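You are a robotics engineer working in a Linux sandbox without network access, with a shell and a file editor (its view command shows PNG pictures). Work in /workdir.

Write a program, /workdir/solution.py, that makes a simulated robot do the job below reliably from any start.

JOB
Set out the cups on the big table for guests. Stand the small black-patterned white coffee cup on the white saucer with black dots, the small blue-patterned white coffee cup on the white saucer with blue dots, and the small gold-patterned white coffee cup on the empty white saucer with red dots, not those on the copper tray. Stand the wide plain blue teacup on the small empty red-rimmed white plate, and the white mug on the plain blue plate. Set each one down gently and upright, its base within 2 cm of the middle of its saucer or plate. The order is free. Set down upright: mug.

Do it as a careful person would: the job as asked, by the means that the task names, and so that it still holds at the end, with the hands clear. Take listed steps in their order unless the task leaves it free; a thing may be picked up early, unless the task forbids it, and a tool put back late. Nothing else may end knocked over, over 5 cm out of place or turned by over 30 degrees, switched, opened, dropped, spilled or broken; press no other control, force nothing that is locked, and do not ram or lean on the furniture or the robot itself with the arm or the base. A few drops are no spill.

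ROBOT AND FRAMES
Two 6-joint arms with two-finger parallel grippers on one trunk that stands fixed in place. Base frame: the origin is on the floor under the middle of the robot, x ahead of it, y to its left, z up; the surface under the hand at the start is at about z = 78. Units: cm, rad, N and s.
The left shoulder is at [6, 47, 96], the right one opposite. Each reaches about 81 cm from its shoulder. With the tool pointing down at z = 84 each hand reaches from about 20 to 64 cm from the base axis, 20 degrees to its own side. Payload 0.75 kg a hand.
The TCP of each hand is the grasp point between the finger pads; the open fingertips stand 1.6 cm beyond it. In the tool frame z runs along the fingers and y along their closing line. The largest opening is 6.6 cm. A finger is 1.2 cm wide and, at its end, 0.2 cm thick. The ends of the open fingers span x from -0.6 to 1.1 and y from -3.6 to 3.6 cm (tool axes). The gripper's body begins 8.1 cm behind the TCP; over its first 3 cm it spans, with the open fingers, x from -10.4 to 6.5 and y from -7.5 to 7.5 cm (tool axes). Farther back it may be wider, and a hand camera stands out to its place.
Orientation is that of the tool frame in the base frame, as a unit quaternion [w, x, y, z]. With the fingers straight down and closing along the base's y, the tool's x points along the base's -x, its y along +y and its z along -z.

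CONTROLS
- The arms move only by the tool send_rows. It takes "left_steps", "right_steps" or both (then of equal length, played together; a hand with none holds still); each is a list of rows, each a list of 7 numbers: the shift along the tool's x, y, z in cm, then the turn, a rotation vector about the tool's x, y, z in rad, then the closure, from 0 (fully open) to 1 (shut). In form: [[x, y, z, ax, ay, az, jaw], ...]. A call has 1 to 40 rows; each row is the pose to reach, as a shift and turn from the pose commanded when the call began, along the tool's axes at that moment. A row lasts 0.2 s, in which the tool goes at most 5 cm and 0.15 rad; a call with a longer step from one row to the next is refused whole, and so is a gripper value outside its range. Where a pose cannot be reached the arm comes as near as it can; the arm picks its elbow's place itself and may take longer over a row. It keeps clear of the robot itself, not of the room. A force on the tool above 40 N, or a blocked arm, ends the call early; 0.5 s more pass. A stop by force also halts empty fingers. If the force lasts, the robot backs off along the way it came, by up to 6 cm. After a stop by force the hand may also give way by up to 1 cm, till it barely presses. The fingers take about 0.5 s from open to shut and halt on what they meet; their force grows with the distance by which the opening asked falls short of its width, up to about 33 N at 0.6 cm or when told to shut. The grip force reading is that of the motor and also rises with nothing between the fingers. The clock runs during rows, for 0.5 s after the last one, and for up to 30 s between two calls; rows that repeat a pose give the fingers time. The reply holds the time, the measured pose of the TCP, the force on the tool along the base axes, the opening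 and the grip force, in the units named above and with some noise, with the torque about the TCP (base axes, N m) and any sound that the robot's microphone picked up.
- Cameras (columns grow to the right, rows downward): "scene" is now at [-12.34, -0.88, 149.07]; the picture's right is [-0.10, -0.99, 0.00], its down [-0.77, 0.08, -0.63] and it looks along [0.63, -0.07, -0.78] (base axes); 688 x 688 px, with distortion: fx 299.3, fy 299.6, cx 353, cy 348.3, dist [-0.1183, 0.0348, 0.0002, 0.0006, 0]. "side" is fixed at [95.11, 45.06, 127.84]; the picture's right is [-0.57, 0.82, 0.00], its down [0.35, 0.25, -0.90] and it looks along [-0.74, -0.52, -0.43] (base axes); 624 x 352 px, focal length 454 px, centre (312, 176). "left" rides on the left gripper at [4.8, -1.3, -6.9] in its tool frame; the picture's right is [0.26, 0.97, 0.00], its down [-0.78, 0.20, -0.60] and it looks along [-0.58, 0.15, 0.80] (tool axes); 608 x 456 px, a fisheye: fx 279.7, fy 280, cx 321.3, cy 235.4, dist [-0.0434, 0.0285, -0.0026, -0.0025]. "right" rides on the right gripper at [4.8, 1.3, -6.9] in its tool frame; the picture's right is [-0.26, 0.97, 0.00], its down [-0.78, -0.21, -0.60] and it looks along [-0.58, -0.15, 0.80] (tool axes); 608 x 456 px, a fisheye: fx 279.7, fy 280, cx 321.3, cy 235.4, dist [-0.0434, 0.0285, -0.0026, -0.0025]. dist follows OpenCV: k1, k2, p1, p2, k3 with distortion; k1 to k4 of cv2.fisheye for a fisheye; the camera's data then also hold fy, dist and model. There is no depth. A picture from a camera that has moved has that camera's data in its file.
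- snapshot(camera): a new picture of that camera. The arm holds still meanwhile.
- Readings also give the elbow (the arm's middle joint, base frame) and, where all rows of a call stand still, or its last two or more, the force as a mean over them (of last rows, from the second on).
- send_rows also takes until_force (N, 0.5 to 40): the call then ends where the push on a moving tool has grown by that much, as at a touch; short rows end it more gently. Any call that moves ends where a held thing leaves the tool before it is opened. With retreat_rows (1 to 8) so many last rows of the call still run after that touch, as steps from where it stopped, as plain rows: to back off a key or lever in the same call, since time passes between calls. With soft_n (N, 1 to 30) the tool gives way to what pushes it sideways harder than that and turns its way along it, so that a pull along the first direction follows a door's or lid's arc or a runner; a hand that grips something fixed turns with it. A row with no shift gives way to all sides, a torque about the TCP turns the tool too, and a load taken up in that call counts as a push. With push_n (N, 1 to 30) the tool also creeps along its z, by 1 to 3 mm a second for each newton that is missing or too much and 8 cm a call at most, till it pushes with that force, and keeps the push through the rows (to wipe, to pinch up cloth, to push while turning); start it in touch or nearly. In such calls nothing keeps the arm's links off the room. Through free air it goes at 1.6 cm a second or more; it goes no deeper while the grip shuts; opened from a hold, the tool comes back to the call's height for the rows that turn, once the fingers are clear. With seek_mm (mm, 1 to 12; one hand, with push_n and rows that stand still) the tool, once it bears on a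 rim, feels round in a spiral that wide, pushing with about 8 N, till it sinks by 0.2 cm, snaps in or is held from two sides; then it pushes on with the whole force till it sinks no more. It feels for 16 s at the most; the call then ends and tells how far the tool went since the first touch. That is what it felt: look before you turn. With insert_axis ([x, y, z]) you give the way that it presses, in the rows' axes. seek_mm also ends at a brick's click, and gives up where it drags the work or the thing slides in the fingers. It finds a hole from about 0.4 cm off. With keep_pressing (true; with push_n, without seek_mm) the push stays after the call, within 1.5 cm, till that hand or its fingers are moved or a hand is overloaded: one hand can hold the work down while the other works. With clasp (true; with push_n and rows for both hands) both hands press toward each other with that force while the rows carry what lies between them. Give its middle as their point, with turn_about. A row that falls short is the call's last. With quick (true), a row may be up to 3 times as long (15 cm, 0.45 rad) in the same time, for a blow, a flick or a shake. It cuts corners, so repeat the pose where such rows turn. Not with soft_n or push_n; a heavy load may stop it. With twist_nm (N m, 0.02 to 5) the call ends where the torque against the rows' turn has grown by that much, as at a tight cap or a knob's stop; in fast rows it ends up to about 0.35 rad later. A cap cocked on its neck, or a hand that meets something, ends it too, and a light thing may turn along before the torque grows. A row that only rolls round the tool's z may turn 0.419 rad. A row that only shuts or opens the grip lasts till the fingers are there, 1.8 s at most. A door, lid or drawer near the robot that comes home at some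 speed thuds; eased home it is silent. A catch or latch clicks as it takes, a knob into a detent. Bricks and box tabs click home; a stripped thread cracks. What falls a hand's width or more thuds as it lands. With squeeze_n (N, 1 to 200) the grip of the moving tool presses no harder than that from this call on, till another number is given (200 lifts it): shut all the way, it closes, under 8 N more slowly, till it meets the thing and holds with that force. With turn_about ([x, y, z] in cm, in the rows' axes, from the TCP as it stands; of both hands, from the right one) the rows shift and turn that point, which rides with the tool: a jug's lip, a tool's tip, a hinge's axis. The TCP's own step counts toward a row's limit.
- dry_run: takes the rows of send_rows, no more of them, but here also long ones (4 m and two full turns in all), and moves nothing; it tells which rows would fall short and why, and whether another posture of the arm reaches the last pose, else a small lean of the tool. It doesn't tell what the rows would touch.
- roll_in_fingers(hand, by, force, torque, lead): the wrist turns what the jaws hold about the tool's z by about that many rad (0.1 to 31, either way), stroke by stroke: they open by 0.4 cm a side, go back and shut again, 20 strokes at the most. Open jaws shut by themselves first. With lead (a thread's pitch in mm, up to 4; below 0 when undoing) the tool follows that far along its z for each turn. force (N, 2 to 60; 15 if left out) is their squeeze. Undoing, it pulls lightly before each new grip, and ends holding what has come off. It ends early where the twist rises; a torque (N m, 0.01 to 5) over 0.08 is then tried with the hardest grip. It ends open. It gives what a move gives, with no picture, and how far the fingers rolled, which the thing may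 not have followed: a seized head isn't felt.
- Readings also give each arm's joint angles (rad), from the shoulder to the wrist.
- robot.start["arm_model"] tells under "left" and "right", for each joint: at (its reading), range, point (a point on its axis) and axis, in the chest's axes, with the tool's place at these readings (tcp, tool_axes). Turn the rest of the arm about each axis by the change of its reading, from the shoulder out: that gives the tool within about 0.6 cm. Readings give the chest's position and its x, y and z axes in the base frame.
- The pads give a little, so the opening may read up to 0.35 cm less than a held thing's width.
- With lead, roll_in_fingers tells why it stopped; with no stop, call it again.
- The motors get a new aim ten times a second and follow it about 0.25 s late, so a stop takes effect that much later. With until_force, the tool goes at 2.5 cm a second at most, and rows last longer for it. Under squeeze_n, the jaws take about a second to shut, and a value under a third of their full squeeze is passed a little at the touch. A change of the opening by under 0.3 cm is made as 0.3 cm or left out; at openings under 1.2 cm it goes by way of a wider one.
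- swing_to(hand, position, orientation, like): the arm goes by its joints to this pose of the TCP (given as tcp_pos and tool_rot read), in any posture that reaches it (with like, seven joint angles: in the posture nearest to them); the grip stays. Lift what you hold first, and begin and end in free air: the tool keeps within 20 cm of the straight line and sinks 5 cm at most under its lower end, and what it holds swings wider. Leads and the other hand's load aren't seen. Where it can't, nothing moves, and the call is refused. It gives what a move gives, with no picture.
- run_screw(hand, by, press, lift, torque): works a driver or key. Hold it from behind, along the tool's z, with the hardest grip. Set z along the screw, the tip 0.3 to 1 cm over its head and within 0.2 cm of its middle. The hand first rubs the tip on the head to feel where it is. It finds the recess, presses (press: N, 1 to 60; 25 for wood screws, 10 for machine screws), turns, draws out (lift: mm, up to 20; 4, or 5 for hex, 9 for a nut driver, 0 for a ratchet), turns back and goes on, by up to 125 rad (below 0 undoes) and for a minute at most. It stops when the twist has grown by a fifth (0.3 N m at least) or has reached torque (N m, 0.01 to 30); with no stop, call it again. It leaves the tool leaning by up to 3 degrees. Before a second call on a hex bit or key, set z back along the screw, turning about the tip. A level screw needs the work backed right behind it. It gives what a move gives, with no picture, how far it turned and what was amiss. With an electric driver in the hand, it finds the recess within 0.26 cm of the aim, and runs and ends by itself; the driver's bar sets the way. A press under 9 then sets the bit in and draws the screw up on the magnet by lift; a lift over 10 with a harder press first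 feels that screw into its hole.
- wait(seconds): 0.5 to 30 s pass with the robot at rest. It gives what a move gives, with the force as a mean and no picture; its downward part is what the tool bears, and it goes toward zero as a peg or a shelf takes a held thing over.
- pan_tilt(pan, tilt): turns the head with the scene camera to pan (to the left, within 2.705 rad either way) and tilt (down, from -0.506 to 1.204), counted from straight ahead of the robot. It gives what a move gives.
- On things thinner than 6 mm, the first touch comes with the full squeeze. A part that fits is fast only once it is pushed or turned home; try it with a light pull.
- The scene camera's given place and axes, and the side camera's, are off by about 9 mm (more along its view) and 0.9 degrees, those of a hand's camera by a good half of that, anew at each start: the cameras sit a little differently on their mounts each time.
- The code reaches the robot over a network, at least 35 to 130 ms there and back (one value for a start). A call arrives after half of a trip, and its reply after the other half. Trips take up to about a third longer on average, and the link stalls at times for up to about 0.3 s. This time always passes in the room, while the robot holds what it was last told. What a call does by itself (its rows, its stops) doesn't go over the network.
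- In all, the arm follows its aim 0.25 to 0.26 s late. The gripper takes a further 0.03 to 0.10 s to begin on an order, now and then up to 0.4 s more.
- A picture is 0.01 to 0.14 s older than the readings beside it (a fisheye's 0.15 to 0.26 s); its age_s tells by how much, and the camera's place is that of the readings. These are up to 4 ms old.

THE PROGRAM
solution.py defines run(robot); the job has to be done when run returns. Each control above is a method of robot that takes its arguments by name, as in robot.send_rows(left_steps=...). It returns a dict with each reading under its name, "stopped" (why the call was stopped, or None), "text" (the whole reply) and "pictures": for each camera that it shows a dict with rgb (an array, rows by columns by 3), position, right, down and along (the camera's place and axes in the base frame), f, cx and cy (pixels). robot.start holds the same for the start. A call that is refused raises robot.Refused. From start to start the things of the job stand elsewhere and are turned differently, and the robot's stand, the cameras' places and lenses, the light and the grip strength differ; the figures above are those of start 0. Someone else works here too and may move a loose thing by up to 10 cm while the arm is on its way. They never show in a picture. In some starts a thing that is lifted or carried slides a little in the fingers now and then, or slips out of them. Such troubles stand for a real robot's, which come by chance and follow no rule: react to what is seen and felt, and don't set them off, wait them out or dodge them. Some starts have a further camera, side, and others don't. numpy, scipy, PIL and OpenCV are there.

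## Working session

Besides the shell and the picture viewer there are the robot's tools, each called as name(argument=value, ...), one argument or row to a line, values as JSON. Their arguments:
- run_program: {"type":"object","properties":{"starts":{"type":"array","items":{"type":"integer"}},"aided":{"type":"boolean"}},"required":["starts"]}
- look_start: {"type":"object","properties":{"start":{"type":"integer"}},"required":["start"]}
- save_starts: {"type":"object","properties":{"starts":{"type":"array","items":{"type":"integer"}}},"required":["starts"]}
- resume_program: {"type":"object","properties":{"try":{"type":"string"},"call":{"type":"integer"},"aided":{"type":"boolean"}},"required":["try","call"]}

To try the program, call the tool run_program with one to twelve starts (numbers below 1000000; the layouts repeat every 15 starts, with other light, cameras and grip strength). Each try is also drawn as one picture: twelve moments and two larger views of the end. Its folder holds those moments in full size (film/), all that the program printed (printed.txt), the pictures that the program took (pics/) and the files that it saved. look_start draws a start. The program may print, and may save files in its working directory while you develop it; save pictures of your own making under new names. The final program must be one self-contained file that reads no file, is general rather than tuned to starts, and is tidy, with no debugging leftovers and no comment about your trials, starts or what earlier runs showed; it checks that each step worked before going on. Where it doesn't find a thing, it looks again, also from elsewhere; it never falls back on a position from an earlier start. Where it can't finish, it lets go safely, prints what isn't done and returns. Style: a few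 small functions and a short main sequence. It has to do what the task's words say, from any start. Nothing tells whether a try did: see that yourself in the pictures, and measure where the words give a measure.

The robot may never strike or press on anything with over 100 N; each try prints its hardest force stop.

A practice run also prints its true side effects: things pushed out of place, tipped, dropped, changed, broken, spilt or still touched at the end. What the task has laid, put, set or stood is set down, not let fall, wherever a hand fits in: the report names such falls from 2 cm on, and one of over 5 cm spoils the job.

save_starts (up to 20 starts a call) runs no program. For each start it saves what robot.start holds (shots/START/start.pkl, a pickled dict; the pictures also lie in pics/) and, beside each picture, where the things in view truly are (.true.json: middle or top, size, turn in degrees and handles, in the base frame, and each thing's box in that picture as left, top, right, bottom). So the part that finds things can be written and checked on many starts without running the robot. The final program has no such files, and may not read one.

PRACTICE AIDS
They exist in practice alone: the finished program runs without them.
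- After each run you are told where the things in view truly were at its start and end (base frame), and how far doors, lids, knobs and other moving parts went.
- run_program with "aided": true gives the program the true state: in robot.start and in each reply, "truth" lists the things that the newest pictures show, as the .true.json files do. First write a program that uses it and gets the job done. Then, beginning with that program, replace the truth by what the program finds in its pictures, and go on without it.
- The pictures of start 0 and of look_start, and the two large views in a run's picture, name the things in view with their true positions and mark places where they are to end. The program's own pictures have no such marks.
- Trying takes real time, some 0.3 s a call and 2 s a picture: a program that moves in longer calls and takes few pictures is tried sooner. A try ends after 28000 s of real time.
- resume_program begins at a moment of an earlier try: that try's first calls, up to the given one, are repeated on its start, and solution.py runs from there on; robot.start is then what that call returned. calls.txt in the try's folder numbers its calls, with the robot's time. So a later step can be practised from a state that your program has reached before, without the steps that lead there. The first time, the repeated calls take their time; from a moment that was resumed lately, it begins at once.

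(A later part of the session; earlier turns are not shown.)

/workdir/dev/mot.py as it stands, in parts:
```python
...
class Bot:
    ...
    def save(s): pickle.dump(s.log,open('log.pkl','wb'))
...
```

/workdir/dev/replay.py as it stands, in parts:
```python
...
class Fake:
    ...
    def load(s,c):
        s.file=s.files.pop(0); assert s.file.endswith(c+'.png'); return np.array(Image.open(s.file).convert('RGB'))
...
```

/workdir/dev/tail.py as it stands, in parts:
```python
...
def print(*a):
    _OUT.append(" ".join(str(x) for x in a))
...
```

run_program(
  starts=[1000,1001,1002,1003,1004,1005,1006,1007,1008,1009,1010,1011],
)

```text
start 1000: the program ran to its end; ended at 271 s after 145 calls; force stops 0; side effects: none; picture: runs/025_start1000/film.png
truly, at the start (base frame, cm): black patterned coffee cup middle [28.4, -0.6, 80.6], turned 80.0 degrees; black patterned coffee saucer middle [43.0, -0.3, 78.8], turned -90.0 degrees; blue patterned coffee cup middle [26.9, 9.9, 80.6], turned 157.0 degrees; blue patterned coffee saucer middle [43.0, -12.3, 78.8], turned -90.0 degrees; gold patterned coffee cup middle [30.2, -11.0, 80.6], turned -179.0 degrees; tea saucer middle [43.0, 11.7, 78.8], turned -90.0 degrees; teacup middle [26.2, -34.3, 81.1], turned -90.0 degrees; meze plate middle [39.3, -27.6, 79.0], turned -90.0 degrees; mug middle [29.0, 24.1, 82.3], turned -90.0 degrees; blue dessert plate middle [43.0, 27.0, 79.0], turned -90.0 degrees; cherry stoner plunger middle [56.5, 29.0, 96.2], slid to -0.0 (shut 0.0, open 4.6); cherry middle [54.8, 15.1, 79.7], turned -36.0 degrees; cherry middle [56.9, 17.1, 79.7], turned 52.0 degrees; cherry middle [57.1, 12.9, 79.7], turned 27.0 degrees; cherry dish middle [57.0, 15.0, 79.0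], turned -90.0 degrees; cherry middle [58.7, 15.0, 79.7], turned -13.0 degrees
truly, at the end (base frame, cm): black patterned coffee cup middle [43.1, 0.7, 81.1], turned 59.0 degrees; black patterned coffee saucer middle [43.0, -0.3, 78.8], turned -90.0 degrees; blue patterned coffee cup middle [42.2, -11.1, 81.1], turned 127.0 degrees; blue patterned coffee saucer middle [43.0, -12.3, 78.8], turned -90.0 degrees; gold patterned coffee cup middle [42.1, 10.8, 81.1], turned -100.0 degrees; tea saucer middle [43.0, 11.7, 78.8], turned -90.0 degrees; teacup middle [39.2, -28.8, 81.8], turned -88.0 degrees; meze plate middle [39.3, -27.6, 79.0], turned -90.0 degrees; mug middle [43.4, 25.6, 83.0], turned -67.0 degrees; blue dessert plate middle [43.0, 27.0, 79.0], turned -90.0 degrees; cherry stoner plunger middle [56.5, 29.0, 96.2], slid to -0.0 (shut 0.0, open 4.6); walnut middle [53.2, -47.8, 79.9], turned -97.0 degrees; walnut middle [57.0, -45.9, 79.8], turned -179.0 degrees; brass mortar middle [56.0, 54.0, 82.3], turned -90.0 degrees; wooden walnut bowl middle [57.0, -48.7, 80.1], turned -90.0 degrees; walnut middle [57.6, -51.5, 79.9], turned 1.0 degrees
truly, parts that move: cherry stoner plunger slides from 0 (shut) to 46 (open) mm: -0 at the start, -0 to -0 on the way, -0 at the end
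black cup: it is no longer where it was
The black cup stands on the black-dotted saucer.
The mug stands on the blue plate.
The teacup stands on the red-rimmed plate.
The blue cup stands on the blue-dotted saucer.
The gold cup stands on the red-dotted saucer.

start 1001: the program ran to its end; ended at 301 s after 157 calls; force stops 0; side effects: none; picture: runs/025_start1001/film.png
truly, at the start (base frame, cm): black patterned coffee cup middle [24.2, 3.2, 80.6], turned 67.0 degrees; black patterned coffee saucer middle [39.6, 5.0, 78.8], turned -87.0 degrees; blue patterned coffee cup middle [29.0, 14.9, 80.6], turned -90.0 degrees; blue patterned coffee saucer middle [43.0, -7.3, 78.8], turned -90.0 degrees; gold patterned coffee cup middle [26.7, -8.3, 80.6], turned 89.0 degrees; tea saucer middle [43.0, 16.7, 78.8], turned -90.0 degrees; teacup middle [23.0, -21.8, 81.1], turned -90.0 degrees; meze plate middle [41.0, -21.0, 79.0], turned -90.0 degrees; mug middle [23.6, 25.8, 82.3], turned -90.0 degrees; blue dessert plate middle [43.0, 32.0, 79.0], turned -90.0 degrees; cherry stoner plunger middle [56.5, 34.0, 96.2], slid to -0.0 (shut 0.0, open 4.6); cherry middle [54.8, 20.1, 79.7], turned -36.0 degrees; cherry middle [56.9, 22.1, 79.7], turned 52.0 degrees; cherry middle [57.1, 17.9, 79.7], turned 27.0 degrees; cherry stoner middle [58.0, 34.0, 84.5], turned -90.0 degrees; cherry dish middle [57.0, 20.0, 79.0], turned -90.0 degrees
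truly, at the end (base frame, cm): black patterned coffee cup middle [40.5, 5.8, 81.1], turned 29.0 degrees; black patterned coffee saucer middle [39.6, 5.0, 78.8], turned -86.0 degrees; blue patterned coffee cup middle [43.2, -7.9, 81.1], turned -64.0 degrees; blue patterned coffee saucer middle [43.0, -7.3, 78.8], turned -90.0 degrees; gold patterned coffee cup middle [43.2, 18.0, 81.1], turned 73.0 degrees; tea saucer middle [43.0, 16.7, 78.8], turned -90.0 degrees; teacup middle [41.3, -22.3, 81.8], turned -73.0 degrees; meze plate middle [41.0, -21.0, 79.0], turned -90.0 degrees; mug middle [43.5, 30.4, 83.0], turned -65.0 degrees; blue dessert plate middle [43.0, 32.0, 79.0], turned -90.0 degrees; cherry stoner plunger middle [56.5, 34.0, 96.2], slid to -0.0 (shut 0.0, open 4.6); walnut middle [53.2, -42.8, 79.9], turned -97.0 degrees; walnut middle [57.0, -40.9, 79.8], turned -179.0 degrees; wooden walnut bowl middle [57.0, -43.7, 80.1], turned -90.0 degrees; walnut middle [57.6, -46.5, 79.9], turned 1.0 degrees; cherry stoner middle [58.0, 34.0, 84.5], turned -90.0 degrees
truly, parts that move: cherry stoner plunger slides from 0 (shut) to 46 (open) mm: -0 at the start, -0 to -0 on the way, -0 at the end
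gold cup: it is no longer where it was
The black cup stands on the black-dotted saucer.
The mug stands on the blue plate.
The teacup stands on the red-rimmed plate.
The blue cup stands on the blue-dotted saucer.
The gold cup stands on the red-dotted saucer.

start 1002: the program ran to its end; ended at 299 s after 159 calls; force stops 0; side effects: none; picture: runs/025_start1002/film.png
truly, at the start (base frame, cm): black patterned coffee cup middle [25.9, -2.0, 80.6], turned -18.0 degrees; black patterned coffee saucer middle [43.0, -0.3, 78.8], turned -90.0 degrees; blue patterned coffee cup middle [24.5, 8.3, 80.6], turned -39.0 degrees; blue patterned coffee saucer middle [43.0, -12.3, 78.8], turned -90.0 degrees; gold patterned coffee cup middle [31.6, -12.6, 80.6], turned 169.0 degrees; tea saucer middle [39.4, 11.8, 78.8], turned 7.0 degrees; teacup middle [25.3, -32.5, 81.1], turned -90.0 degrees; meze plate middle [41.0, -26.0, 79.0], turned -90.0 degrees; mug middle [24.3, 26.2, 82.3], turned -90.0 degrees; blue dessert plate middle [43.0, 27.0, 79.0], turned -90.0 degrees; cherry stoner plunger middle [56.5, 29.0, 96.2], slid to -0.0 (shut 0.0, open 4.6); cherry middle [54.8, 15.1, 79.7], turned -36.0 degrees; cherry middle [57.1, 12.9, 79.7], turned 27.0 degrees; cherry middle [56.9, 17.1, 79.7], turned 52.0 degrees; cherry dish middle [57.0, 15.0, 79.0], turned -90.0 degrees; cherry middle [58.7, 15.0, 79.7], turned -13.0 degrees
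truly, at the end (base frame, cm): black patterned coffee cup middle [43.9, 0.5, 81.1], turned 24.0 degrees; black patterned coffee saucer middle [43.0, -0.3, 78.8], turned -90.0 degrees; blue patterned coffee cup middle [42.3, -13.2, 81.1], turned -99.0 degrees; blue patterned coffee saucer middle [43.0, -12.3, 78.8], turned -90.0 degrees; gold patterned coffee cup middle [38.0, 12.1, 81.1], turned 163.0 degrees; tea saucer middle [39.4, 11.8, 78.8], turned 7.0 degrees; teacup middle [40.9, -27.2, 81.8], turned -86.0 degrees; meze plate middle [41.0, -26.0, 79.0], turned -90.0 degrees; mug middle [43.4, 25.5, 83.0], turned -66.0 degrees; blue dessert plate middle [43.0, 27.0, 79.0], turned -90.0 degrees; cherry stoner plunger middle [56.5, 29.0, 96.2], slid to -0.0 (shut 0.0, open 4.6); walnut middle [53.2, -47.8, 79.9], turned -97.0 degrees; brass mortar middle [56.0, 54.0, 82.3], turned -90.0 degrees; walnut middle [57.0, -45.9, 79.8], turned -179.0 degrees; wooden walnut bowl middle [57.0, -48.7, 80.1], turned -90.0 degrees; walnut middle [57.6, -51.5, 79.9], turned 1.0 degrees
truly, parts that move: cherry stoner plunger slides from 0 (shut) to 46 (open) mm: -0 at the start, -0 to -0 on the way, -0 at the end
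The black cup stands on the black-dotted saucer.
The mug stands on the blue plate.
The teacup stands on the red-rimmed plate.
The blue cup stands on the blue-dotted saucer.
The gold cup stands on the red-dotted saucer.

start 1003: the program ran to its end; ended at 284 s after 158 calls; force stops 0; side effects: none; picture: runs/025_start1003/film.png
truly, at the start (base frame, cm): black patterned coffee cup middle [23.8, 3.5, 80.6], turned 152.0 degrees; black patterned coffee saucer middle [43.0, 4.7, 78.8], turned -90.0 degrees; blue patterned coffee cup middle [25.0, 15.1, 80.6], turned -180.0 degrees; blue patterned coffee saucer middle [43.0, -7.3, 78.8], turned -90.0 degrees; gold patterned coffee cup middle [25.7, -6.9, 80.6], turned -43.0 degrees; tea saucer middle [43.0, 16.7, 78.8], turned -90.0 degrees; teacup middle [24.0, -22.2, 81.1], turned -90.0 degrees; meze plate middle [41.0, -21.0, 79.0], turned -90.0 degrees; mug middle [27.0, 36.0, 82.3], turned -90.0 degrees; blue dessert plate middle [43.0, 32.0, 79.0], turned -90.0 degrees; cherry stoner plunger middle [56.5, 34.0, 96.2], slid to -0.0 (shut 0.0, open 4.6); cherry middle [54.8, 20.1, 79.7], turned -36.0 degrees; sugar cube middle [55.0, -14.1, 79.1], turned -91.0 degrees; sugar cube middle [55.0, -16.0, 79.1], turned -92.0 degrees; pomegranate half middle [58.9, -3.0, 81.1], turned -90.0 degrees; sugar cube middle [55.0, -17.9, 79.1], turned -90.0 degrees
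truly, at the end (base frame, cm): black patterned coffee cup middle [42.5, 4.3, 81.1], turned -135.0 degrees; black patterned coffee saucer middle [43.0, 4.7, 78.8], turned -90.0 degrees; blue patterned coffee cup middle [42.7, -7.7, 81.1], turned -105.0 degrees; blue patterned coffee saucer middle [43.0, -7.3, 78.8], turned -90.0 degrees; gold patterned coffee cup middle [44.2, 16.7, 81.1], turned -10.0 degrees; tea saucer middle [43.0, 16.7, 78.8], turned -90.0 degrees; teacup middle [41.1, -21.9, 81.8], turned -79.0 degrees; meze plate middle [41.0, -21.0, 79.0], turned -90.0 degrees; mug middle [44.1, 29.9, 83.0], turned -70.0 degrees; blue dessert plate middle [43.0, 32.0, 79.0], turned -90.0 degrees; cherry stoner plunger middle [56.5, 34.0, 96.2], slid to -0.0 (shut 0.0, open 4.6); walnut middle [53.2, -42.8, 79.9], turned -97.0 degrees; walnut middle [57.0, -40.9, 79.8], turned -179.0 degrees; cherry stoner middle [58.0, 34.0, 84.5], turned -90.0 degrees; wooden walnut bowl middle [57.0, -43.7, 80.1], turned -90.0 degrees; walnut middle [57.6, -46.5, 79.9], turned 1.0 degrees
truly, parts that move: cherry stoner plunger slides from 0 (shut) to 46 (open) mm: -0 at the start, -0 to -0 on the way, -0 at the end
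black cup: it slid to the fingertips
The black cup stands on the black-dotted saucer.
The mug stands on the blue plate.
The teacup stands on the red-rimmed plate.
The blue cup stands on the blue-dotted saucer.
The gold cup stands on the red-dotted saucer.

start 1004: the program ran to its end; ended at 297 s after 162 calls; force stops 0; side effects: none; picture: runs/025_start1004/film.png
truly, at the start (base frame, cm): black patterned coffee cup middle [28.7, 1.1, 80.6], turned 2.0 degrees; black patterned coffee saucer middle [43.0, -0.3, 78.8], turned -90.0 degrees; blue patterned coffee cup middle [27.1, 14.2, 80.6], turned -3.0 degrees; blue patterned coffee saucer middle [43.0, -12.3, 78.8], turned -90.0 degrees; gold patterned coffee cup middle [23.7, -13.6, 80.6], turned 58.0 degrees; tea saucer middle [43.0, 11.7, 78.8], turned -90.0 degrees; teacup middle [27.0, -26.9, 81.1], turned -90.0 degrees; meze plate middle [41.0, -26.0, 79.0], turned -90.0 degrees; mug middle [27.6, 27.7, 82.3], turned -90.0 degrees; blue dessert plate middle [42.2, 31.2, 79.0], turned 177.0 degrees; sugar cube middle [55.0, -21.0, 79.1], turned -92.0 degrees; sugar cube middle [55.0, -19.1, 79.1], turned -91.0 degrees; sugar cube middle [55.0, -22.9, 79.1], turned -90.0 degrees; sugar bowl middle [56.0, -21.2, 79.8], turned -90.0 degrees; sugar cube middle [57.0, -21.0, 79.1], turned -93.0 degrees; sugar cube middle [57.0, -19.1, 79.1], turned -93.0 degrees
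truly, at the end (base frame, cm): black patterned coffee cup middle [43.9, 0.1, 81.1], turned 17.0 degrees; black patterned coffee saucer middle [43.0, -0.3, 78.8], turned -90.0 degrees; blue patterned coffee cup middle [43.7, -12.6, 81.1], turned -30.0 degrees; blue patterned coffee saucer middle [43.0, -12.3, 78.8], turned -90.0 degrees; gold patterned coffee cup middle [43.8, 12.6, 81.1], turned 42.0 degrees; tea saucer middle [43.0, 11.7, 78.8], turned -90.0 degrees; teacup middle [41.1, -27.2, 81.8], turned -86.0 degrees; meze plate middle [41.0, -26.0, 79.0], turned -90.0 degrees; mug middle [42.6, 29.5, 83.0], turned -68.0 degrees; blue dessert plate middle [42.2, 31.2, 79.0], turned 177.0 degrees; cherry stoner plunger middle [56.5, 29.0, 96.2], slid to -0.0 (shut 0.0, open 4.6); walnut middle [53.2, -47.8, 79.9], turned -97.0 degrees; brass mortar middle [56.0, 54.0, 82.3], turned -90.0 degrees; walnut middle [57.0, -45.9, 79.8], turned -179.0 degrees; wooden walnut bowl middle [57.0, -48.7, 80.1], turned -90.0 degrees; walnut middle [57.6, -51.5, 79.9], turned 1.0 degrees
truly, parts that move: cherry stoner plunger slides from 0 (shut) to 46 (open) mm: -0 at the start, -0 to -0 on the way, -0 at the end
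The black cup stands on the black-dotted saucer.
The mug stands on the blue plate.
The teacup stands on the red-rimmed plate.
The blue cup stands on the blue-dotted saucer.
The gold cup stands on the red-dotted saucer.

start 1005: the program ran to its end; ended at 251 s after 139 calls; force stops 0; side effects: none; picture: runs/025_start1005/film.png
truly, at the start (base frame, cm): black patterned coffee cup middle [30.2, -1.2, 80.6], turned 18.0 degrees; black patterned coffee saucer middle [43.0, -0.3, 78.8], turned -90.0 degrees; blue patterned coffee cup middle [30.4, 10.2, 80.6], turned -127.0 degrees; blue patterned coffee saucer middle [43.0, -12.3, 78.8], turned -90.0 degrees; gold patterned coffee cup middle [28.7, -12.7, 80.6], turned -41.0 degrees; tea saucer middle [43.0, 11.7, 78.8], turned -90.0 degrees; teacup middle [25.3, -26.7, 81.1], turned -90.0 degrees; meze plate middle [41.0, -26.0, 79.0], turned -90.0 degrees; mug middle [27.6, 23.4, 82.3], turned -90.0 degrees; blue dessert plate middle [43.0, 27.0, 79.0], turned -90.0 degrees; sugar cube middle [55.0, -19.1, 79.1], turned -91.0 degrees; sugar cube middle [55.0, -21.0, 79.1], turned -92.0 degrees; sugar cube middle [55.0, -22.9, 79.1], turned -90.0 degrees; cherry stoner plunger middle [56.5, 29.0, 96.2], slid to -0.0 (shut 0.0, open 4.6); sugar bowl middle [56.0, -21.2, 79.8], turned -90.0 degrees; pomegranate half middle [58.9, -8.0, 81.1], turned -90.0 degrees
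truly, at the end (base frame, cm): black patterned coffee cup middle [44.2, 0.8, 81.1], turned 25.0 degrees; black patterned coffee saucer middle [43.0, -0.3, 78.8], turned -90.0 degrees; blue patterned coffee cup middle [42.0, -11.8, 81.1], turned 179.0 degrees; blue patterned coffee saucer middle [43.0, -12.3, 78.8], turned -90.0 degrees; gold patterned coffee cup middle [43.9, 11.5, 81.1], turned -45.0 degrees; tea saucer middle [43.0, 11.7, 78.8], turned -90.0 degrees; teacup middle [40.9, -27.1, 81.8], turned -87.0 degrees; meze plate middle [41.0, -26.0, 79.0], turned -90.0 degrees; mug middle [43.5, 25.8, 83.0], turned -64.0 degrees; blue dessert plate middle [43.0, 27.0, 79.0], turned -90.0 degrees; cherry stoner plunger middle [56.5, 29.0, 96.2], slid to -0.0 (shut 0.0, open 4.6); walnut middle [53.2, -47.8, 79.9], turned -97.0 degrees; walnut middle [57.0, -45.9, 79.8], turned -179.0 degrees; brass mortar middle [56.0, 54.0, 82.3], turned -90.0 degrees; wooden walnut bowl middle [57.0, -48.7, 80.1], turned -90.0 degrees; walnut middle [57.6, -51.5, 79.9], turned 1.0 degrees
truly, parts that move: cherry stoner plunger slides from 0 (shut) to 46 (open) mm: -0 at the start, -0 to -0 on the way, -0 at the end
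teacup: it is no longer where it was
The black cup stands on the black-dotted saucer.
The mug stands on the blue plate.
The teacup stands on the red-rimmed plate.
The blue cup stands on the blue-dotted saucer.
The gold cup stands on the red-dotted saucer.

start 1006: the program ran to its end; ended at 292 s after 157 calls; force stops 0; side effects: none; picture: runs/025_start1006/film.png
truly, at the start (base frame, cm): black patterned coffee cup middle [28.2, -4.1, 80.6], turned -160.0 degrees; black patterned coffee saucer middle [42.5, -5.3, 78.8], turned 87.0 degrees; blue patterned coffee cup middle [32.8, 5.6, 80.6], turned -106.0 degrees; blue patterned coffee saucer middle [48.0, -17.3, 78.8], turned -90.0 degrees; gold patterned coffee cup middle [30.0, -22.3, 80.6], turned 106.0 degrees; tea saucer middle [48.0, 6.7, 78.8], turned -90.0 degrees; teacup middle [30.8, -38.6, 81.1], turned -90.0 degrees; meze plate middle [46.0, -31.0, 79.0], turned -90.0 degrees; mug middle [32.5, 19.7, 82.3], turned -90.0 degrees; blue dessert plate middle [48.0, 22.0, 79.0], turned -90.0 degrees; cherry middle [59.8, 10.1, 79.7], turned -36.0 degrees; cherry stoner plunger middle [61.5, 24.0, 96.2], slid to -0.0 (shut 0.0, open 4.6); cherry middle [62.1, 7.9, 79.7], turned 27.0 degrees; cherry middle [61.9, 12.1, 79.7], turned 52.0 degrees; cherry dish middle [62.0, 10.0, 79.0], turned -90.0 degrees; cherry middle [63.7, 10.0, 79.7], turned -13.0 degrees
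truly, at the end (base frame, cm): black patterned coffee cup middle [41.7, -4.5, 81.1], turned 117.0 degrees; black patterned coffee saucer middle [42.5, -5.3, 78.8], turned 87.0 degrees; blue patterned coffee cup middle [47.6, -18.1, 81.1], turned -102.0 degrees; blue patterned coffee saucer middle [48.0, -17.3, 78.8], turned -90.0 degrees; gold patterned coffee cup middle [48.5, 7.6, 81.1], turned 44.0 degrees; tea saucer middle [48.0, 6.7, 78.8], turned -90.0 degrees; teacup middle [46.1, -32.2, 81.8], turned -87.0 degrees; meze plate middle [46.0, -31.0, 79.0], turned -90.0 degrees; mug middle [48.7, 20.2, 83.0], turned -66.0 degrees; blue dessert plate middle [48.0, 22.0, 79.0], turned -90.0 degrees; walnut middle [58.2, -52.8, 79.9], turned -97.0 degrees; cherry stoner plunger middle [61.5, 24.0, 96.2], slid to -0.0 (shut 0.0, open 4.6); brass mortar middle [61.0, 49.0, 82.3], turned -90.0 degrees; sugar cube middle [60.0, -27.9, 79.1], turned -90.0 degrees
truly, parts that move: cherry stoner plunger slides from 0 (shut) to 46 (open) mm: -0 at the start, -0 to -0 on the way, -0 at the end
The black cup stands on the black-dotted saucer.
The mug stands on the blue plate.
The teacup stands on the red-rimmed plate.
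The blue cup stands on the blue-dotted saucer.
The gold cup stands on the red-dotted saucer.

start 1007: the program ran to its end; ended at 246 s after 133 calls; force stops 0; side effects: none; picture: runs/025_start1007/film.png
truly, at the start (base frame, cm): black patterned coffee cup middle [29.0, -1.1, 80.6], turned -90.0 degrees; black patterned coffee saucer middle [41.3, -0.5, 78.8], turned -176.0 degrees; blue patterned coffee cup middle [23.7, 8.4, 80.6], turned -118.0 degrees; blue patterned coffee saucer middle [43.0, -12.3, 78.8], turned -90.0 degrees; gold patterned coffee cup middle [24.9, -11.0, 80.6], turned -96.0 degrees; tea saucer middle [43.0, 11.7, 78.8], turned -90.0 degrees; teacup middle [25.9, -32.2, 81.1], turned -90.0 degrees; meze plate middle [40.3, -30.1, 79.0], turned 91.0 degrees; mug middle [29.2, 22.5, 82.3], turned -90.0 degrees; blue dessert plate middle [43.0, 27.0, 79.0], turned -90.0 degrees; sugar cube middle [55.0, -19.1, 79.1], turned -91.0 degrees; sugar cube middle [55.0, -21.0, 79.1], turned -92.0 degrees; sugar cube middle [55.0, -22.9, 79.1], turned -90.0 degrees; sugar bowl middle [56.0, -21.2, 79.8], turned -90.0 degrees; sugar cube middle [57.0, -19.1, 79.1], turned -93.0 degrees; sugar cube middle [57.0, -21.0, 79.1], turned -93.0 degrees
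truly, at the end (base frame, cm): black patterned coffee cup middle [42.3, -1.5, 81.1], turned -35.0 degrees; black patterned coffee saucer middle [41.3, -0.5, 78.8], turned -176.0 degrees; blue patterned coffee cup middle [42.0, -11.8, 81.1], turned -178.0 degrees; blue patterned coffee saucer middle [43.0, -12.3, 78.8], turned -90.0 degrees; gold patterned coffee cup middle [43.6, 11.1, 81.1], turned -51.0 degrees; tea saucer middle [43.0, 11.7, 78.8], turned -90.0 degrees; teacup middle [40.4, -31.3, 81.8], turned -92.0 degrees; meze plate middle [40.3, -30.1, 79.0], turned 91.0 degrees; mug middle [43.4, 25.6, 83.0], turned -63.0 degrees; blue dessert plate middle [43.0, 27.0, 79.0], turned -90.0 degrees; cherry stoner plunger middle [56.5, 29.0, 96.2], slid to -0.0 (shut 0.0, open 4.6); walnut middle [53.2, -47.8, 79.9], turned -97.0 degrees; brass mortar middle [56.0, 54.0, 82.3], turned -90.0 degrees; walnut middle [57.0, -45.9, 79.8], turned -179.0 degrees; wooden walnut bowl middle [57.0, -48.7, 80.1], turned -90.0 degrees; walnut middle [57.6, -51.5, 79.9], turned 1.0 degrees
truly, parts that move: cherry stoner plunger slides from 0 (shut) to 46 (open) mm: -0 at the start, -0 to -0 on the way, -0 at the end
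The black cup stands on the black-dotted saucer.
The mug stands on the blue plate.
The teacup stands on the red-rimmed plate.
The blue cup stands on the blue-dotted saucer.
The gold cup stands on the red-dotted saucer.

start 1008: the program ran to its end; ended at 266 s after 144 calls; force stops 0; side effects: none; picture: runs/025_start1008/film.png
truly, at the start (base frame, cm): black patterned coffee cup middle [29.0, -3.2, 80.6], turned 1.0 degrees; black patterned coffee saucer middle [43.0, -0.3, 78.8], turned -90.0 degrees; blue patterned coffee cup middle [26.6, 9.2, 80.6], turned -79.0 degrees; blue patterned coffee saucer middle [43.0, -12.3, 78.8], turned -90.0 degrees; gold patterned coffee cup middle [24.4, -12.1, 80.6], turned -41.0 degrees; tea saucer middle [43.0, 11.7, 78.8], turned -90.0 degrees; teacup middle [27.0, -38.1, 81.1], turned -90.0 degrees; meze plate middle [41.5, -31.0, 79.0], turned 2.0 degrees; mug middle [28.7, 34.6, 82.3], turned -90.0 degrees; blue dessert plate middle [43.0, 27.0, 79.0], turned -90.0 degrees; cherry stoner plunger middle [56.5, 29.0, 96.2], slid to -0.0 (shut 0.0, open 4.6); cherry middle [54.8, 15.1, 79.7], turned -36.0 degrees; sugar cube middle [55.0, -19.1, 79.1], turned -91.0 degrees; cherry middle [57.1, 12.9, 79.7], turned 27.0 degrees; sugar cube middle [55.0, -21.0, 79.1], turned -92.0 degrees; cherry middle [56.9, 17.1, 79.7], turned 52.0 degrees
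truly, at the end (base frame, cm): black patterned coffee cup middle [44.0, 0.4, 81.1], turned 20.0 degrees; black patterned coffee saucer middle [43.0, -0.3, 78.8], turned -90.0 degrees; blue patterned coffee cup middle [42.2, -13.4, 81.1], turned -75.0 degrees; blue patterned coffee saucer middle [43.0, -12.3, 78.8], turned -90.0 degrees; gold patterned coffee cup middle [44.1, 12.4, 81.1], turned 20.0 degrees; tea saucer middle [43.0, 11.7, 78.8], turned -90.0 degrees; teacup middle [41.6, -32.4, 81.8], turned -91.0 degrees; meze plate middle [41.5, -31.0, 79.0], turned 2.0 degrees; mug middle [43.3, 25.7, 83.0], turned -68.0 degrees; blue dessert plate middle [43.0, 27.0, 79.0], turned -90.0 degrees; cherry stoner plunger middle [56.5, 29.0, 96.2], slid to -0.0 (shut 0.0, open 4.6); walnut middle [53.2, -47.8, 79.9], turned -97.0 degrees; brass mortar middle [56.0, 54.0, 82.3], turned -90.0 degrees; walnut middle [57.0, -45.9, 79.8], turned -179.0 degrees; wooden walnut bowl middle [57.0, -48.7, 80.1], turned -90.0 degrees; walnut middle [57.6, -51.5, 79.9], turned 1.0 degrees
truly, parts that move: cherry stoner plunger slides from 0 (shut) to 46 (open) mm: -0 at the start, -0 to -0 on the way, -0 at the end
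teacup: it is no longer where it was
The black cup stands on the black-dotted saucer.
The mug stands on the blue plate.
The teacup stands on the red-rimmed plate.
The blue cup stands on the blue-dotted saucer.
The gold cup stands on the red-dotted saucer.

start 1009: the program ran to its end; ended at 260 s after 139 calls; force stops 0; side effects: none; picture: runs/025_start1009/film.png
truly, at the start (base frame, cm): black patterned coffee cup middle [24.9, 5.9, 80.6], turned 172.0 degrees; black patterned coffee saucer middle [38.7, 4.6, 78.8], turned 179.0 degrees; blue patterned coffee cup middle [24.2, 18.5, 80.6], turned -165.0 degrees; blue patterned coffee saucer middle [43.0, -7.3, 78.8], turned -90.0 degrees; gold patterned coffee cup middle [24.2, -7.9, 80.6], turned -95.0 degrees; tea saucer middle [43.0, 16.7, 78.8], turned -90.0 degrees; teacup middle [24.9, -20.1, 81.1], turned -90.0 degrees; meze plate middle [41.0, -21.0, 79.0], turned -90.0 degrees; mug middle [29.7, 32.3, 82.3], turned -90.0 degrees; blue dessert plate middle [43.0, 32.0, 79.0], turned -90.0 degrees; cherry stoner plunger middle [56.5, 34.0, 96.2], slid to -0.0 (shut 0.0, open 4.6); cherry middle [54.8, 20.1, 79.7], turned -36.0 degrees; sugar cube middle [55.0, -14.1, 79.1], turned -91.0 degrees; sugar cube middle [55.0, -16.0, 79.1], turned -92.0 degrees; pomegranate half middle [58.9, -3.0, 81.1], turned -90.0 degrees; cherry middle [56.9, 22.1, 79.7], turned 52.0 degrees
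truly, at the end (base frame, cm): black patterned coffee cup middle [38.0, 4.2, 81.1], turned -152.0 degrees; black patterned coffee saucer middle [38.7, 4.6, 78.8], turned 179.0 degrees; blue patterned coffee cup middle [42.8, -8.1, 81.1], turned -96.0 degrees; blue patterned coffee saucer middle [43.0, -7.3, 78.8], turned -90.0 degrees; gold patterned coffee cup middle [43.5, 16.2, 81.1], turned -59.0 degrees; tea saucer middle [43.0, 16.7, 78.8], turned -90.0 degrees; teacup middle [40.8, -22.2, 81.8], turned -91.0 degrees; meze plate middle [41.0, -21.0, 79.0], turned -90.0 degrees; mug middle [43.5, 30.6, 83.0], turned -68.0 degrees; blue dessert plate middle [43.1, 32.0, 79.0], turned -90.0 degrees; cherry stoner plunger middle [56.5, 34.0, 96.2], slid to -0.0 (shut 0.0, open 4.6); walnut middle [53.2, -42.8, 79.9], turned -97.0 degrees; walnut middle [57.0, -40.9, 79.8], turned -179.0 degrees; wooden walnut bowl middle [57.0, -43.7, 80.1], turned -90.0 degrees; walnut middle [57.6, -46.5, 79.9], turned 1.0 degrees; cherry stoner middle [58.0, 34.0, 84.5], turned -90.0 degrees
truly, parts that move: cherry stoner plunger slides from 0 (shut) to 46 (open) mm: -0 at the start, -0 to -0 on the way, -0 at the end
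The black cup stands on the black-dotted saucer.
The mug stands on the blue plate.
The teacup stands on the red-rimmed plate.
The blue cup stands on the blue-dotted saucer.
The gold cup stands on the red-dotted saucer.

start 1010: the program ran to its end; ended at 255 s after 131 calls; force stops 0; side effects: none; picture: runs/025_start1010/film.png
truly, at the start (base frame, cm): black patterned coffee cup middle [31.9, 2.5, 80.6], turned -112.0 degrees; black patterned coffee saucer middle [43.0, 4.7, 78.8], turned -90.0 degrees; blue patterned coffee cup middle [25.6, 13.2, 80.6], turned 75.0 degrees; blue patterned coffee saucer middle [43.0, -7.3, 78.8], turned -90.0 degrees; gold patterned coffee cup middle [26.2, -12.4, 80.6], turned 142.0 degrees; tea saucer middle [41.5, 16.8, 78.8], turned 176.0 degrees; teacup middle [24.6, -28.9, 81.1], turned -90.0 degrees; meze plate middle [41.0, -21.0, 79.0], turned -90.0 degrees; mug middle [25.0, 36.9, 82.3], turned -90.0 degrees; blue dessert plate middle [43.0, 32.0, 79.0], turned -90.0 degrees; cherry stoner plunger middle [56.5, 34.0, 96.2], slid to -0.0 (shut 0.0, open 4.6); cherry middle [54.8, 20.1, 79.7], turned -36.0 degrees; sugar cube middle [55.0, -14.1, 79.1], turned -91.0 degrees; cherry middle [56.9, 22.1, 79.7], turned 52.0 degrees; cherry middle [57.1, 17.9, 79.7], turned 27.0 degrees; sugar cube middle [55.0, -16.0, 79.1], turned -92.0 degrees
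truly, at the end (base frame, cm): black patterned coffee cup middle [42.7, 4.0, 81.1], turned -103.0 degrees; black patterned coffee saucer middle [43.0, 4.7, 78.8], turned -90.0 degrees; blue patterned coffee cup middle [44.0, -6.6, 81.1], turned 9.0 degrees; blue patterned coffee saucer middle [43.0, -7.3, 78.8], turned -90.0 degrees; gold patterned coffee cup middle [41.1, 16.0, 81.1], turned -142.0 degrees; tea saucer middle [41.6, 16.8, 78.8], turned 177.0 degrees; teacup middle [41.4, -21.9, 81.8], turned -71.0 degrees; meze plate middle [41.0, -21.0, 79.0], turned -90.0 degrees; mug middle [43.4, 30.5, 83.0], turned -69.0 degrees; blue dessert plate middle [43.0, 32.0, 79.0], turned -90.0 degrees; cherry stoner plunger middle [56.5, 34.0, 96.2], slid to -0.0 (shut 0.0, open 4.6); walnut middle [53.2, -42.8, 79.9], turned -97.0 degrees; walnut middle [57.0, -40.9, 79.8], turned -179.0 degrees; wooden walnut bowl middle [57.0, -43.7, 80.1], turned -90.0 degrees; walnut middle [57.6, -46.5, 79.9], turned 1.0 degrees; cherry stoner middle [58.0, 34.0, 84.5], turned -90.0 degrees
truly, parts that move: cherry stoner plunger slides from 0 (shut) to 46 (open) mm: -0 at the start, -0 to -0 on the way, -0 at the end
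The black cup stands on the black-dotted saucer.
The mug stands on the blue plate.
The teacup stands on the red-rimmed plate.
The blue cup stands on the blue-dotted saucer.
The gold cup stands on the red-dotted saucer.

start 1011: the program ran to its end; ended at 306 s after 164 calls; force stops 0; side effects: none; picture: runs/025_start1011/film.png
truly, at the start (base frame, cm): black patterned coffee cup middle [30.5, -2.6, 80.6], turned -100.0 degrees; black patterned coffee saucer middle [45.2, -0.8, 78.8], turned 87.0 degrees; blue patterned coffee cup middle [23.2, 17.6, 80.6], turned -70.0 degrees; blue patterned coffee saucer middle [43.0, -12.3, 78.8], turned -90.0 degrees; gold patterned coffee cup middle [28.3, -12.6, 80.6], turned -73.0 degrees; tea saucer middle [43.0, 11.7, 78.8], turned -90.0 degrees; teacup middle [26.6, -38.6, 81.1], turned -90.0 degrees; meze plate middle [40.5, -32.4, 79.0], turned 90.0 degrees; mug middle [27.2, 30.6, 82.3], turned -90.0 degrees; blue dessert plate middle [41.9, 33.5, 79.0], turned 94.0 degrees; cherry middle [54.8, 15.1, 79.7], turned -36.0 degrees; cherry stoner plunger middle [56.5, 29.0, 96.2], slid to -0.0 (shut 0.0, open 4.6); cherry middle [57.1, 12.9, 79.7], turned 27.0 degrees; cherry middle [56.9, 17.1, 79.7], turned 52.0 degrees; cherry dish middle [57.0, 15.0, 79.0], turned -90.0 degrees; cherry middle [58.7, 15.0, 79.7], turned -13.0 degrees
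truly, at the end (base frame, cm): black patterned coffee cup middle [44.0, -1.8, 81.1], turned -129.0 degrees; black patterned coffee saucer middle [45.2, -0.8, 78.8], turned 87.0 degrees; blue patterned coffee cup middle [43.2, -12.9, 81.1], turned -76.0 degrees; blue patterned coffee saucer middle [43.0, -12.3, 78.8], turned -90.0 degrees; gold patterned coffee cup middle [43.6, 11.6, 81.1], turned -19.0 degrees; tea saucer middle [43.0, 11.7, 78.8], turned -90.0 degrees; teacup middle [40.3, -33.3, 81.8], turned -91.0 degrees; meze plate middle [40.5, -32.4, 79.0], turned 90.0 degrees; mug middle [42.2, 31.9, 83.0], turned -68.0 degrees; blue dessert plate middle [41.9, 33.5, 79.0], turned 94.0 degrees; cherry stoner plunger middle [56.5, 29.0, 96.2], slid to -0.0 (shut 0.0, open 4.6); walnut middle [53.2, -47.8, 79.9], turned -97.0 degrees; walnut middle [57.0, -45.9, 79.8], turned -179.0 degrees; brass mortar middle [56.0, 54.0, 82.3], turned -90.0 degrees; wooden walnut bowl middle [57.0, -48.7, 80.1], turned -90.0 degrees; walnut middle [57.6, -51.5, 79.9], turned 1.0 degrees
truly, parts that move: cherry stoner plunger slides from 0 (shut) to 46 (open) mm: -0 at the start, -0 to -0 on the way, -0 at the end
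black cup: it is no longer where it was
The black cup stands on the black-dotted saucer.
The mug stands on the blue plate.
The teacup stands on the red-rimmed plate.
The blue cup stands on the blue-dotted saucer.
The gold cup stands on the red-dotted saucer.
```

```bash
cd /workdir; ls runs/025_start1003 runs/025_start1003/film | head -30; python3 - <<'EOF'
import numpy as np
# true end places from the run's reply: cup middle x, y, turn, dish x, y (black, blue, gold, teacup, mug)
R={1000:[(43.1,.7,59,43,-.3),(42.2,-11.1,127,43,-12.3),(42.1,10.8,-100,43,11.7),(39.2,-28.8,-88,39.3,-27.6),(43.4,25.6,-67,43,27)],
1001:[(40.5,5.8,29,39.6,5),(43.2,-7.9,-64,43,-7.3),(43.2,18,73,43,16.7),(41.3,-22.3,-73,41,-21),(43.5,30.4,-65,43,32)],
1002:[(43.9,.5,24,43,-.3),(42.3,-13.2,-99,43,-12.3),(38,12.1,163,39.4,11.8),(40.9,-27.2,-86,41,-26),(43.4,25.5,-66,43,27)],
1003:[(42.5,4.3,-135,43,4.7),(42.7,-7.7,-105,43,-7.3),(44.2,16.7,-10,43,16.7),(41.1,-21.9,-79,41,-21),(44.1,29.9,-70,43,32)],
1004:[(43.9,.1,17,43,-.3),(43.7,-12.6,-30,43,-12.3),(43.8,12.6,42,43,11.7),(41.1,-27.2,-86,41,-26),(42.6,29.5,-68,42.2,31.2)],
1005:[(44.2,.8,25,43,-.3),(42,-11.8,179,43,-12.3),(43.9,11.5,-45,43,11.7),(40.9,-27.1,-87,41,-26),(43.5,25.8,-64,43,27)],
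1006:[(41.7,-4.5,117,42.5,-5.3),(47.6,-18.1,-102,48,-17.3),(48.5,7.6,44,48,6.7),(46.1,-32.2,-87,46,-31),(48.7,20.2,-66,48,22)],
1007:[(42.3,-1.5,-35,41.3,-.5),(42,-11.8,-178,43,-12.3),(43.6,11.1,-51,43,11.7),(40.4,-31.3,-92,40.3,-30.1),(43.4,25.6,-63,43,27)],
1008:[(44,.4,20,43,-.3),(42.2,-13.4,-75,43,-12.3),(44.1,12.4,20,43,11.7),(41.6,-32.4,-91,41.5,-31),(43.3,25.7,-68,43,27)],
1009:[(38,4.2,-152,38.7,4.6),(42.8,-8.1,-96,43,-7.3),(43.5,16.2,-59,43,16.7),(40.8,-22.2,-91,41,-21),(43.5,30.6,-68,43.1,32)],
1010:[(42.7,4,-103,43,4.7),(44,-6.6,9,43,-7.3),(41.1,16,-142,41.6,16.8),(41.4,-21.9,-71,41,-21),(43.4,30.5,-69,43,32)],
1011:[(44,-1.8,-129,45.2,-.8),(43.2,-12.9,-76,43,-12.3),(43.6,11.6,-19,43,11.7),(40.3,-33.3,-91,40.5,-32.4),(42.2,31.9,-68,41.9,33.5)]}
for s,r in R.items():
    print(s,[round(float(np.hypot(x-h*np.cos(np.radians(a))-X,y-h*np.sin(np.radians(a))-Y)),1) for (x,y,a,X,Y),h in zip(r,(.85,.85,.85,1.3,1.6))])
EOF
```

```text
runs/025_start1003:
calls.txt
film
film.png
pics
printed.txt
solution.py

runs/025_start1003/film:
00_0s.png
01_22s.png
02_42s.png
03_69s.png
04_83s.png
05_110s.png
06_126s.png
07_153s.png
08_180s.png
09_218s.png
10_254s.png
11_284s.png
1000 [0.4, 0.6, 0.8, 0.2, 0.2]
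1001 [0.4, 0.2, 0.5, 0.1, 0.2]
1002 [0.5, 0.6, 0.6, 0.2, 0.3]
1003 [0.2, 0.4, 0.4, 0.4, 0.8]
1004 [0.2, 0.1, 0.4, 0.1, 0.3]
1005 [0.9, 0.5, 0.5, 0.3, 0.3]
1006 [0.4, 0.2, 0.3, 0.1, 0.3]
1007 [0.6, 0.6, 0.1, 0.2, 0.3]
1008 [0.5, 1.1, 0.5, 0.2, 0.4]
1009 [0.1, 0.1, 0.2, 0.2, 0.2]
1010 [0.2, 0.6, 0.3, 0.3, 0.2]
1011 [0.7, 0.2, 0.3, 0.4, 0.3]
```

View /workdir/runs/025_start1003/film.png

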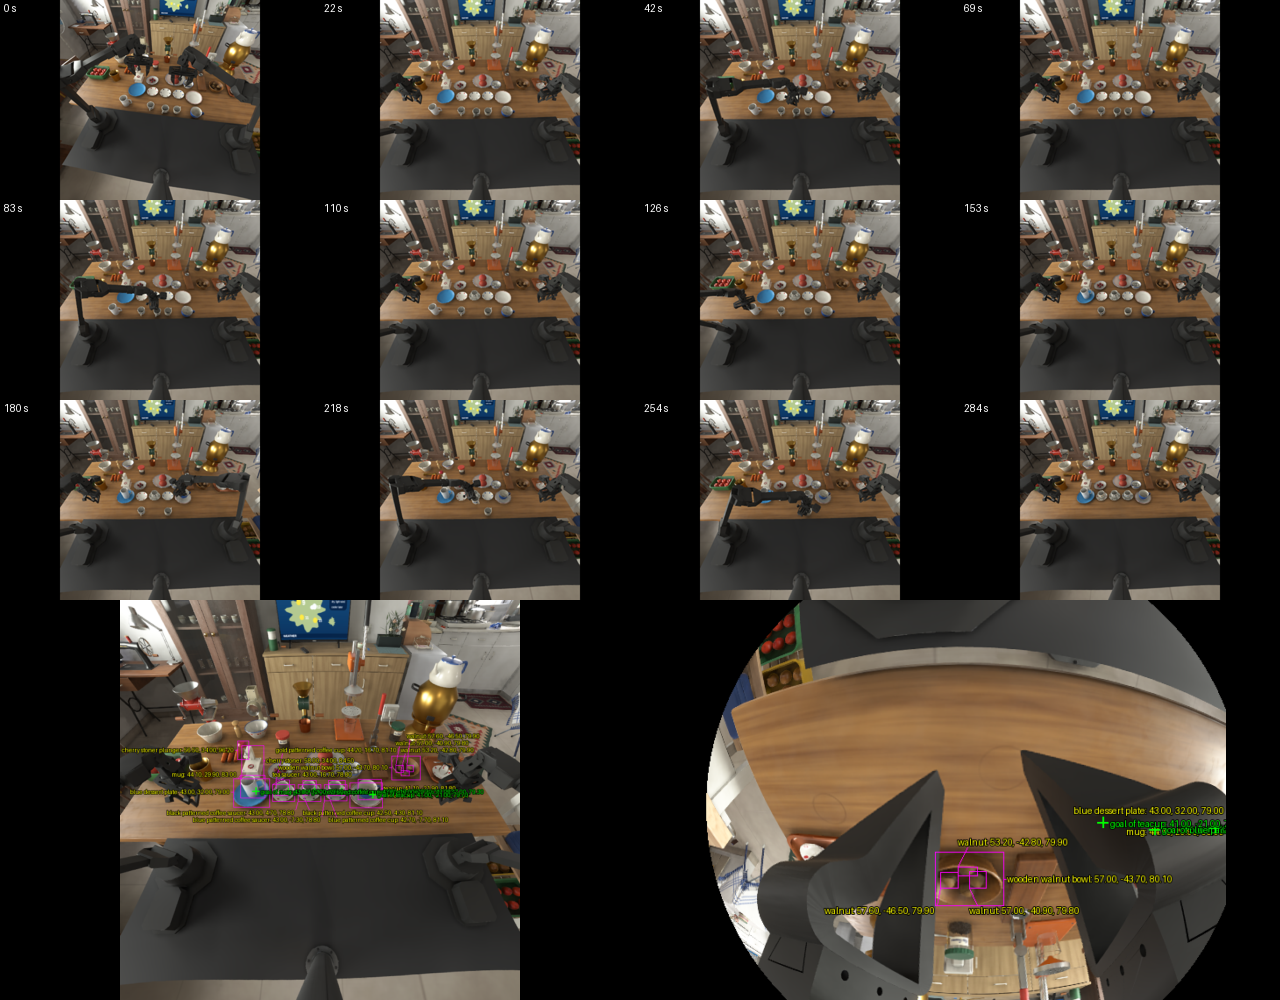

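```bash
cd /workdir; python3 - <<'EOF'
import json
d=json.load(open('shots/0/pics/000_scene.true.json'))
print({k:(v if k!='things' else len(v)) for k,v in d.items()})
for t in d['things']:
    if any(w in t['name'] for w in ('mug','goal','teacup','blue dessert')): print(t)
EOF
python3 -c "
from PIL import Image
im=Image.open('/workdir/start0/pics/000_side.png'); print(im.size); im.resize((im.width*2,im.height*2),Image.LANCZOS).save('/tmp/v.png')"
```

```text
{'time_s': 0.0, 'things': 16}
{'name': 'teacup', 'centre': [25.3, -26.7, 81.1], 'size': [11.2, 8.6, 6.2], 'yaw': -90.0, 'tilt': 0, 'foot_top_z': [78.0, 84.2], 'handles': [[25.3, -31.9, 82.0]], 'box': [416, 369, 457, 404]}
{'name': 'mug', 'centre': [27.6, 23.4, 82.3], 'size': [9.6, 6.4, 8.5], 'yaw': -90.0, 'tilt': 0, 'foot_top_z': [78.0, 86.5], 'box': [222, 377, 265, 414]}
{'name': 'blue dessert plate', 'centre': [43.0, 27.0, 79.0], 'size': [16.6, 16.6, 2.1], 'yaw': -90.0, 'tilt': 0, 'foot_top_z': [78.0, 80.1], 'box': [215, 335, 270, 379]}
(624, 352)
```

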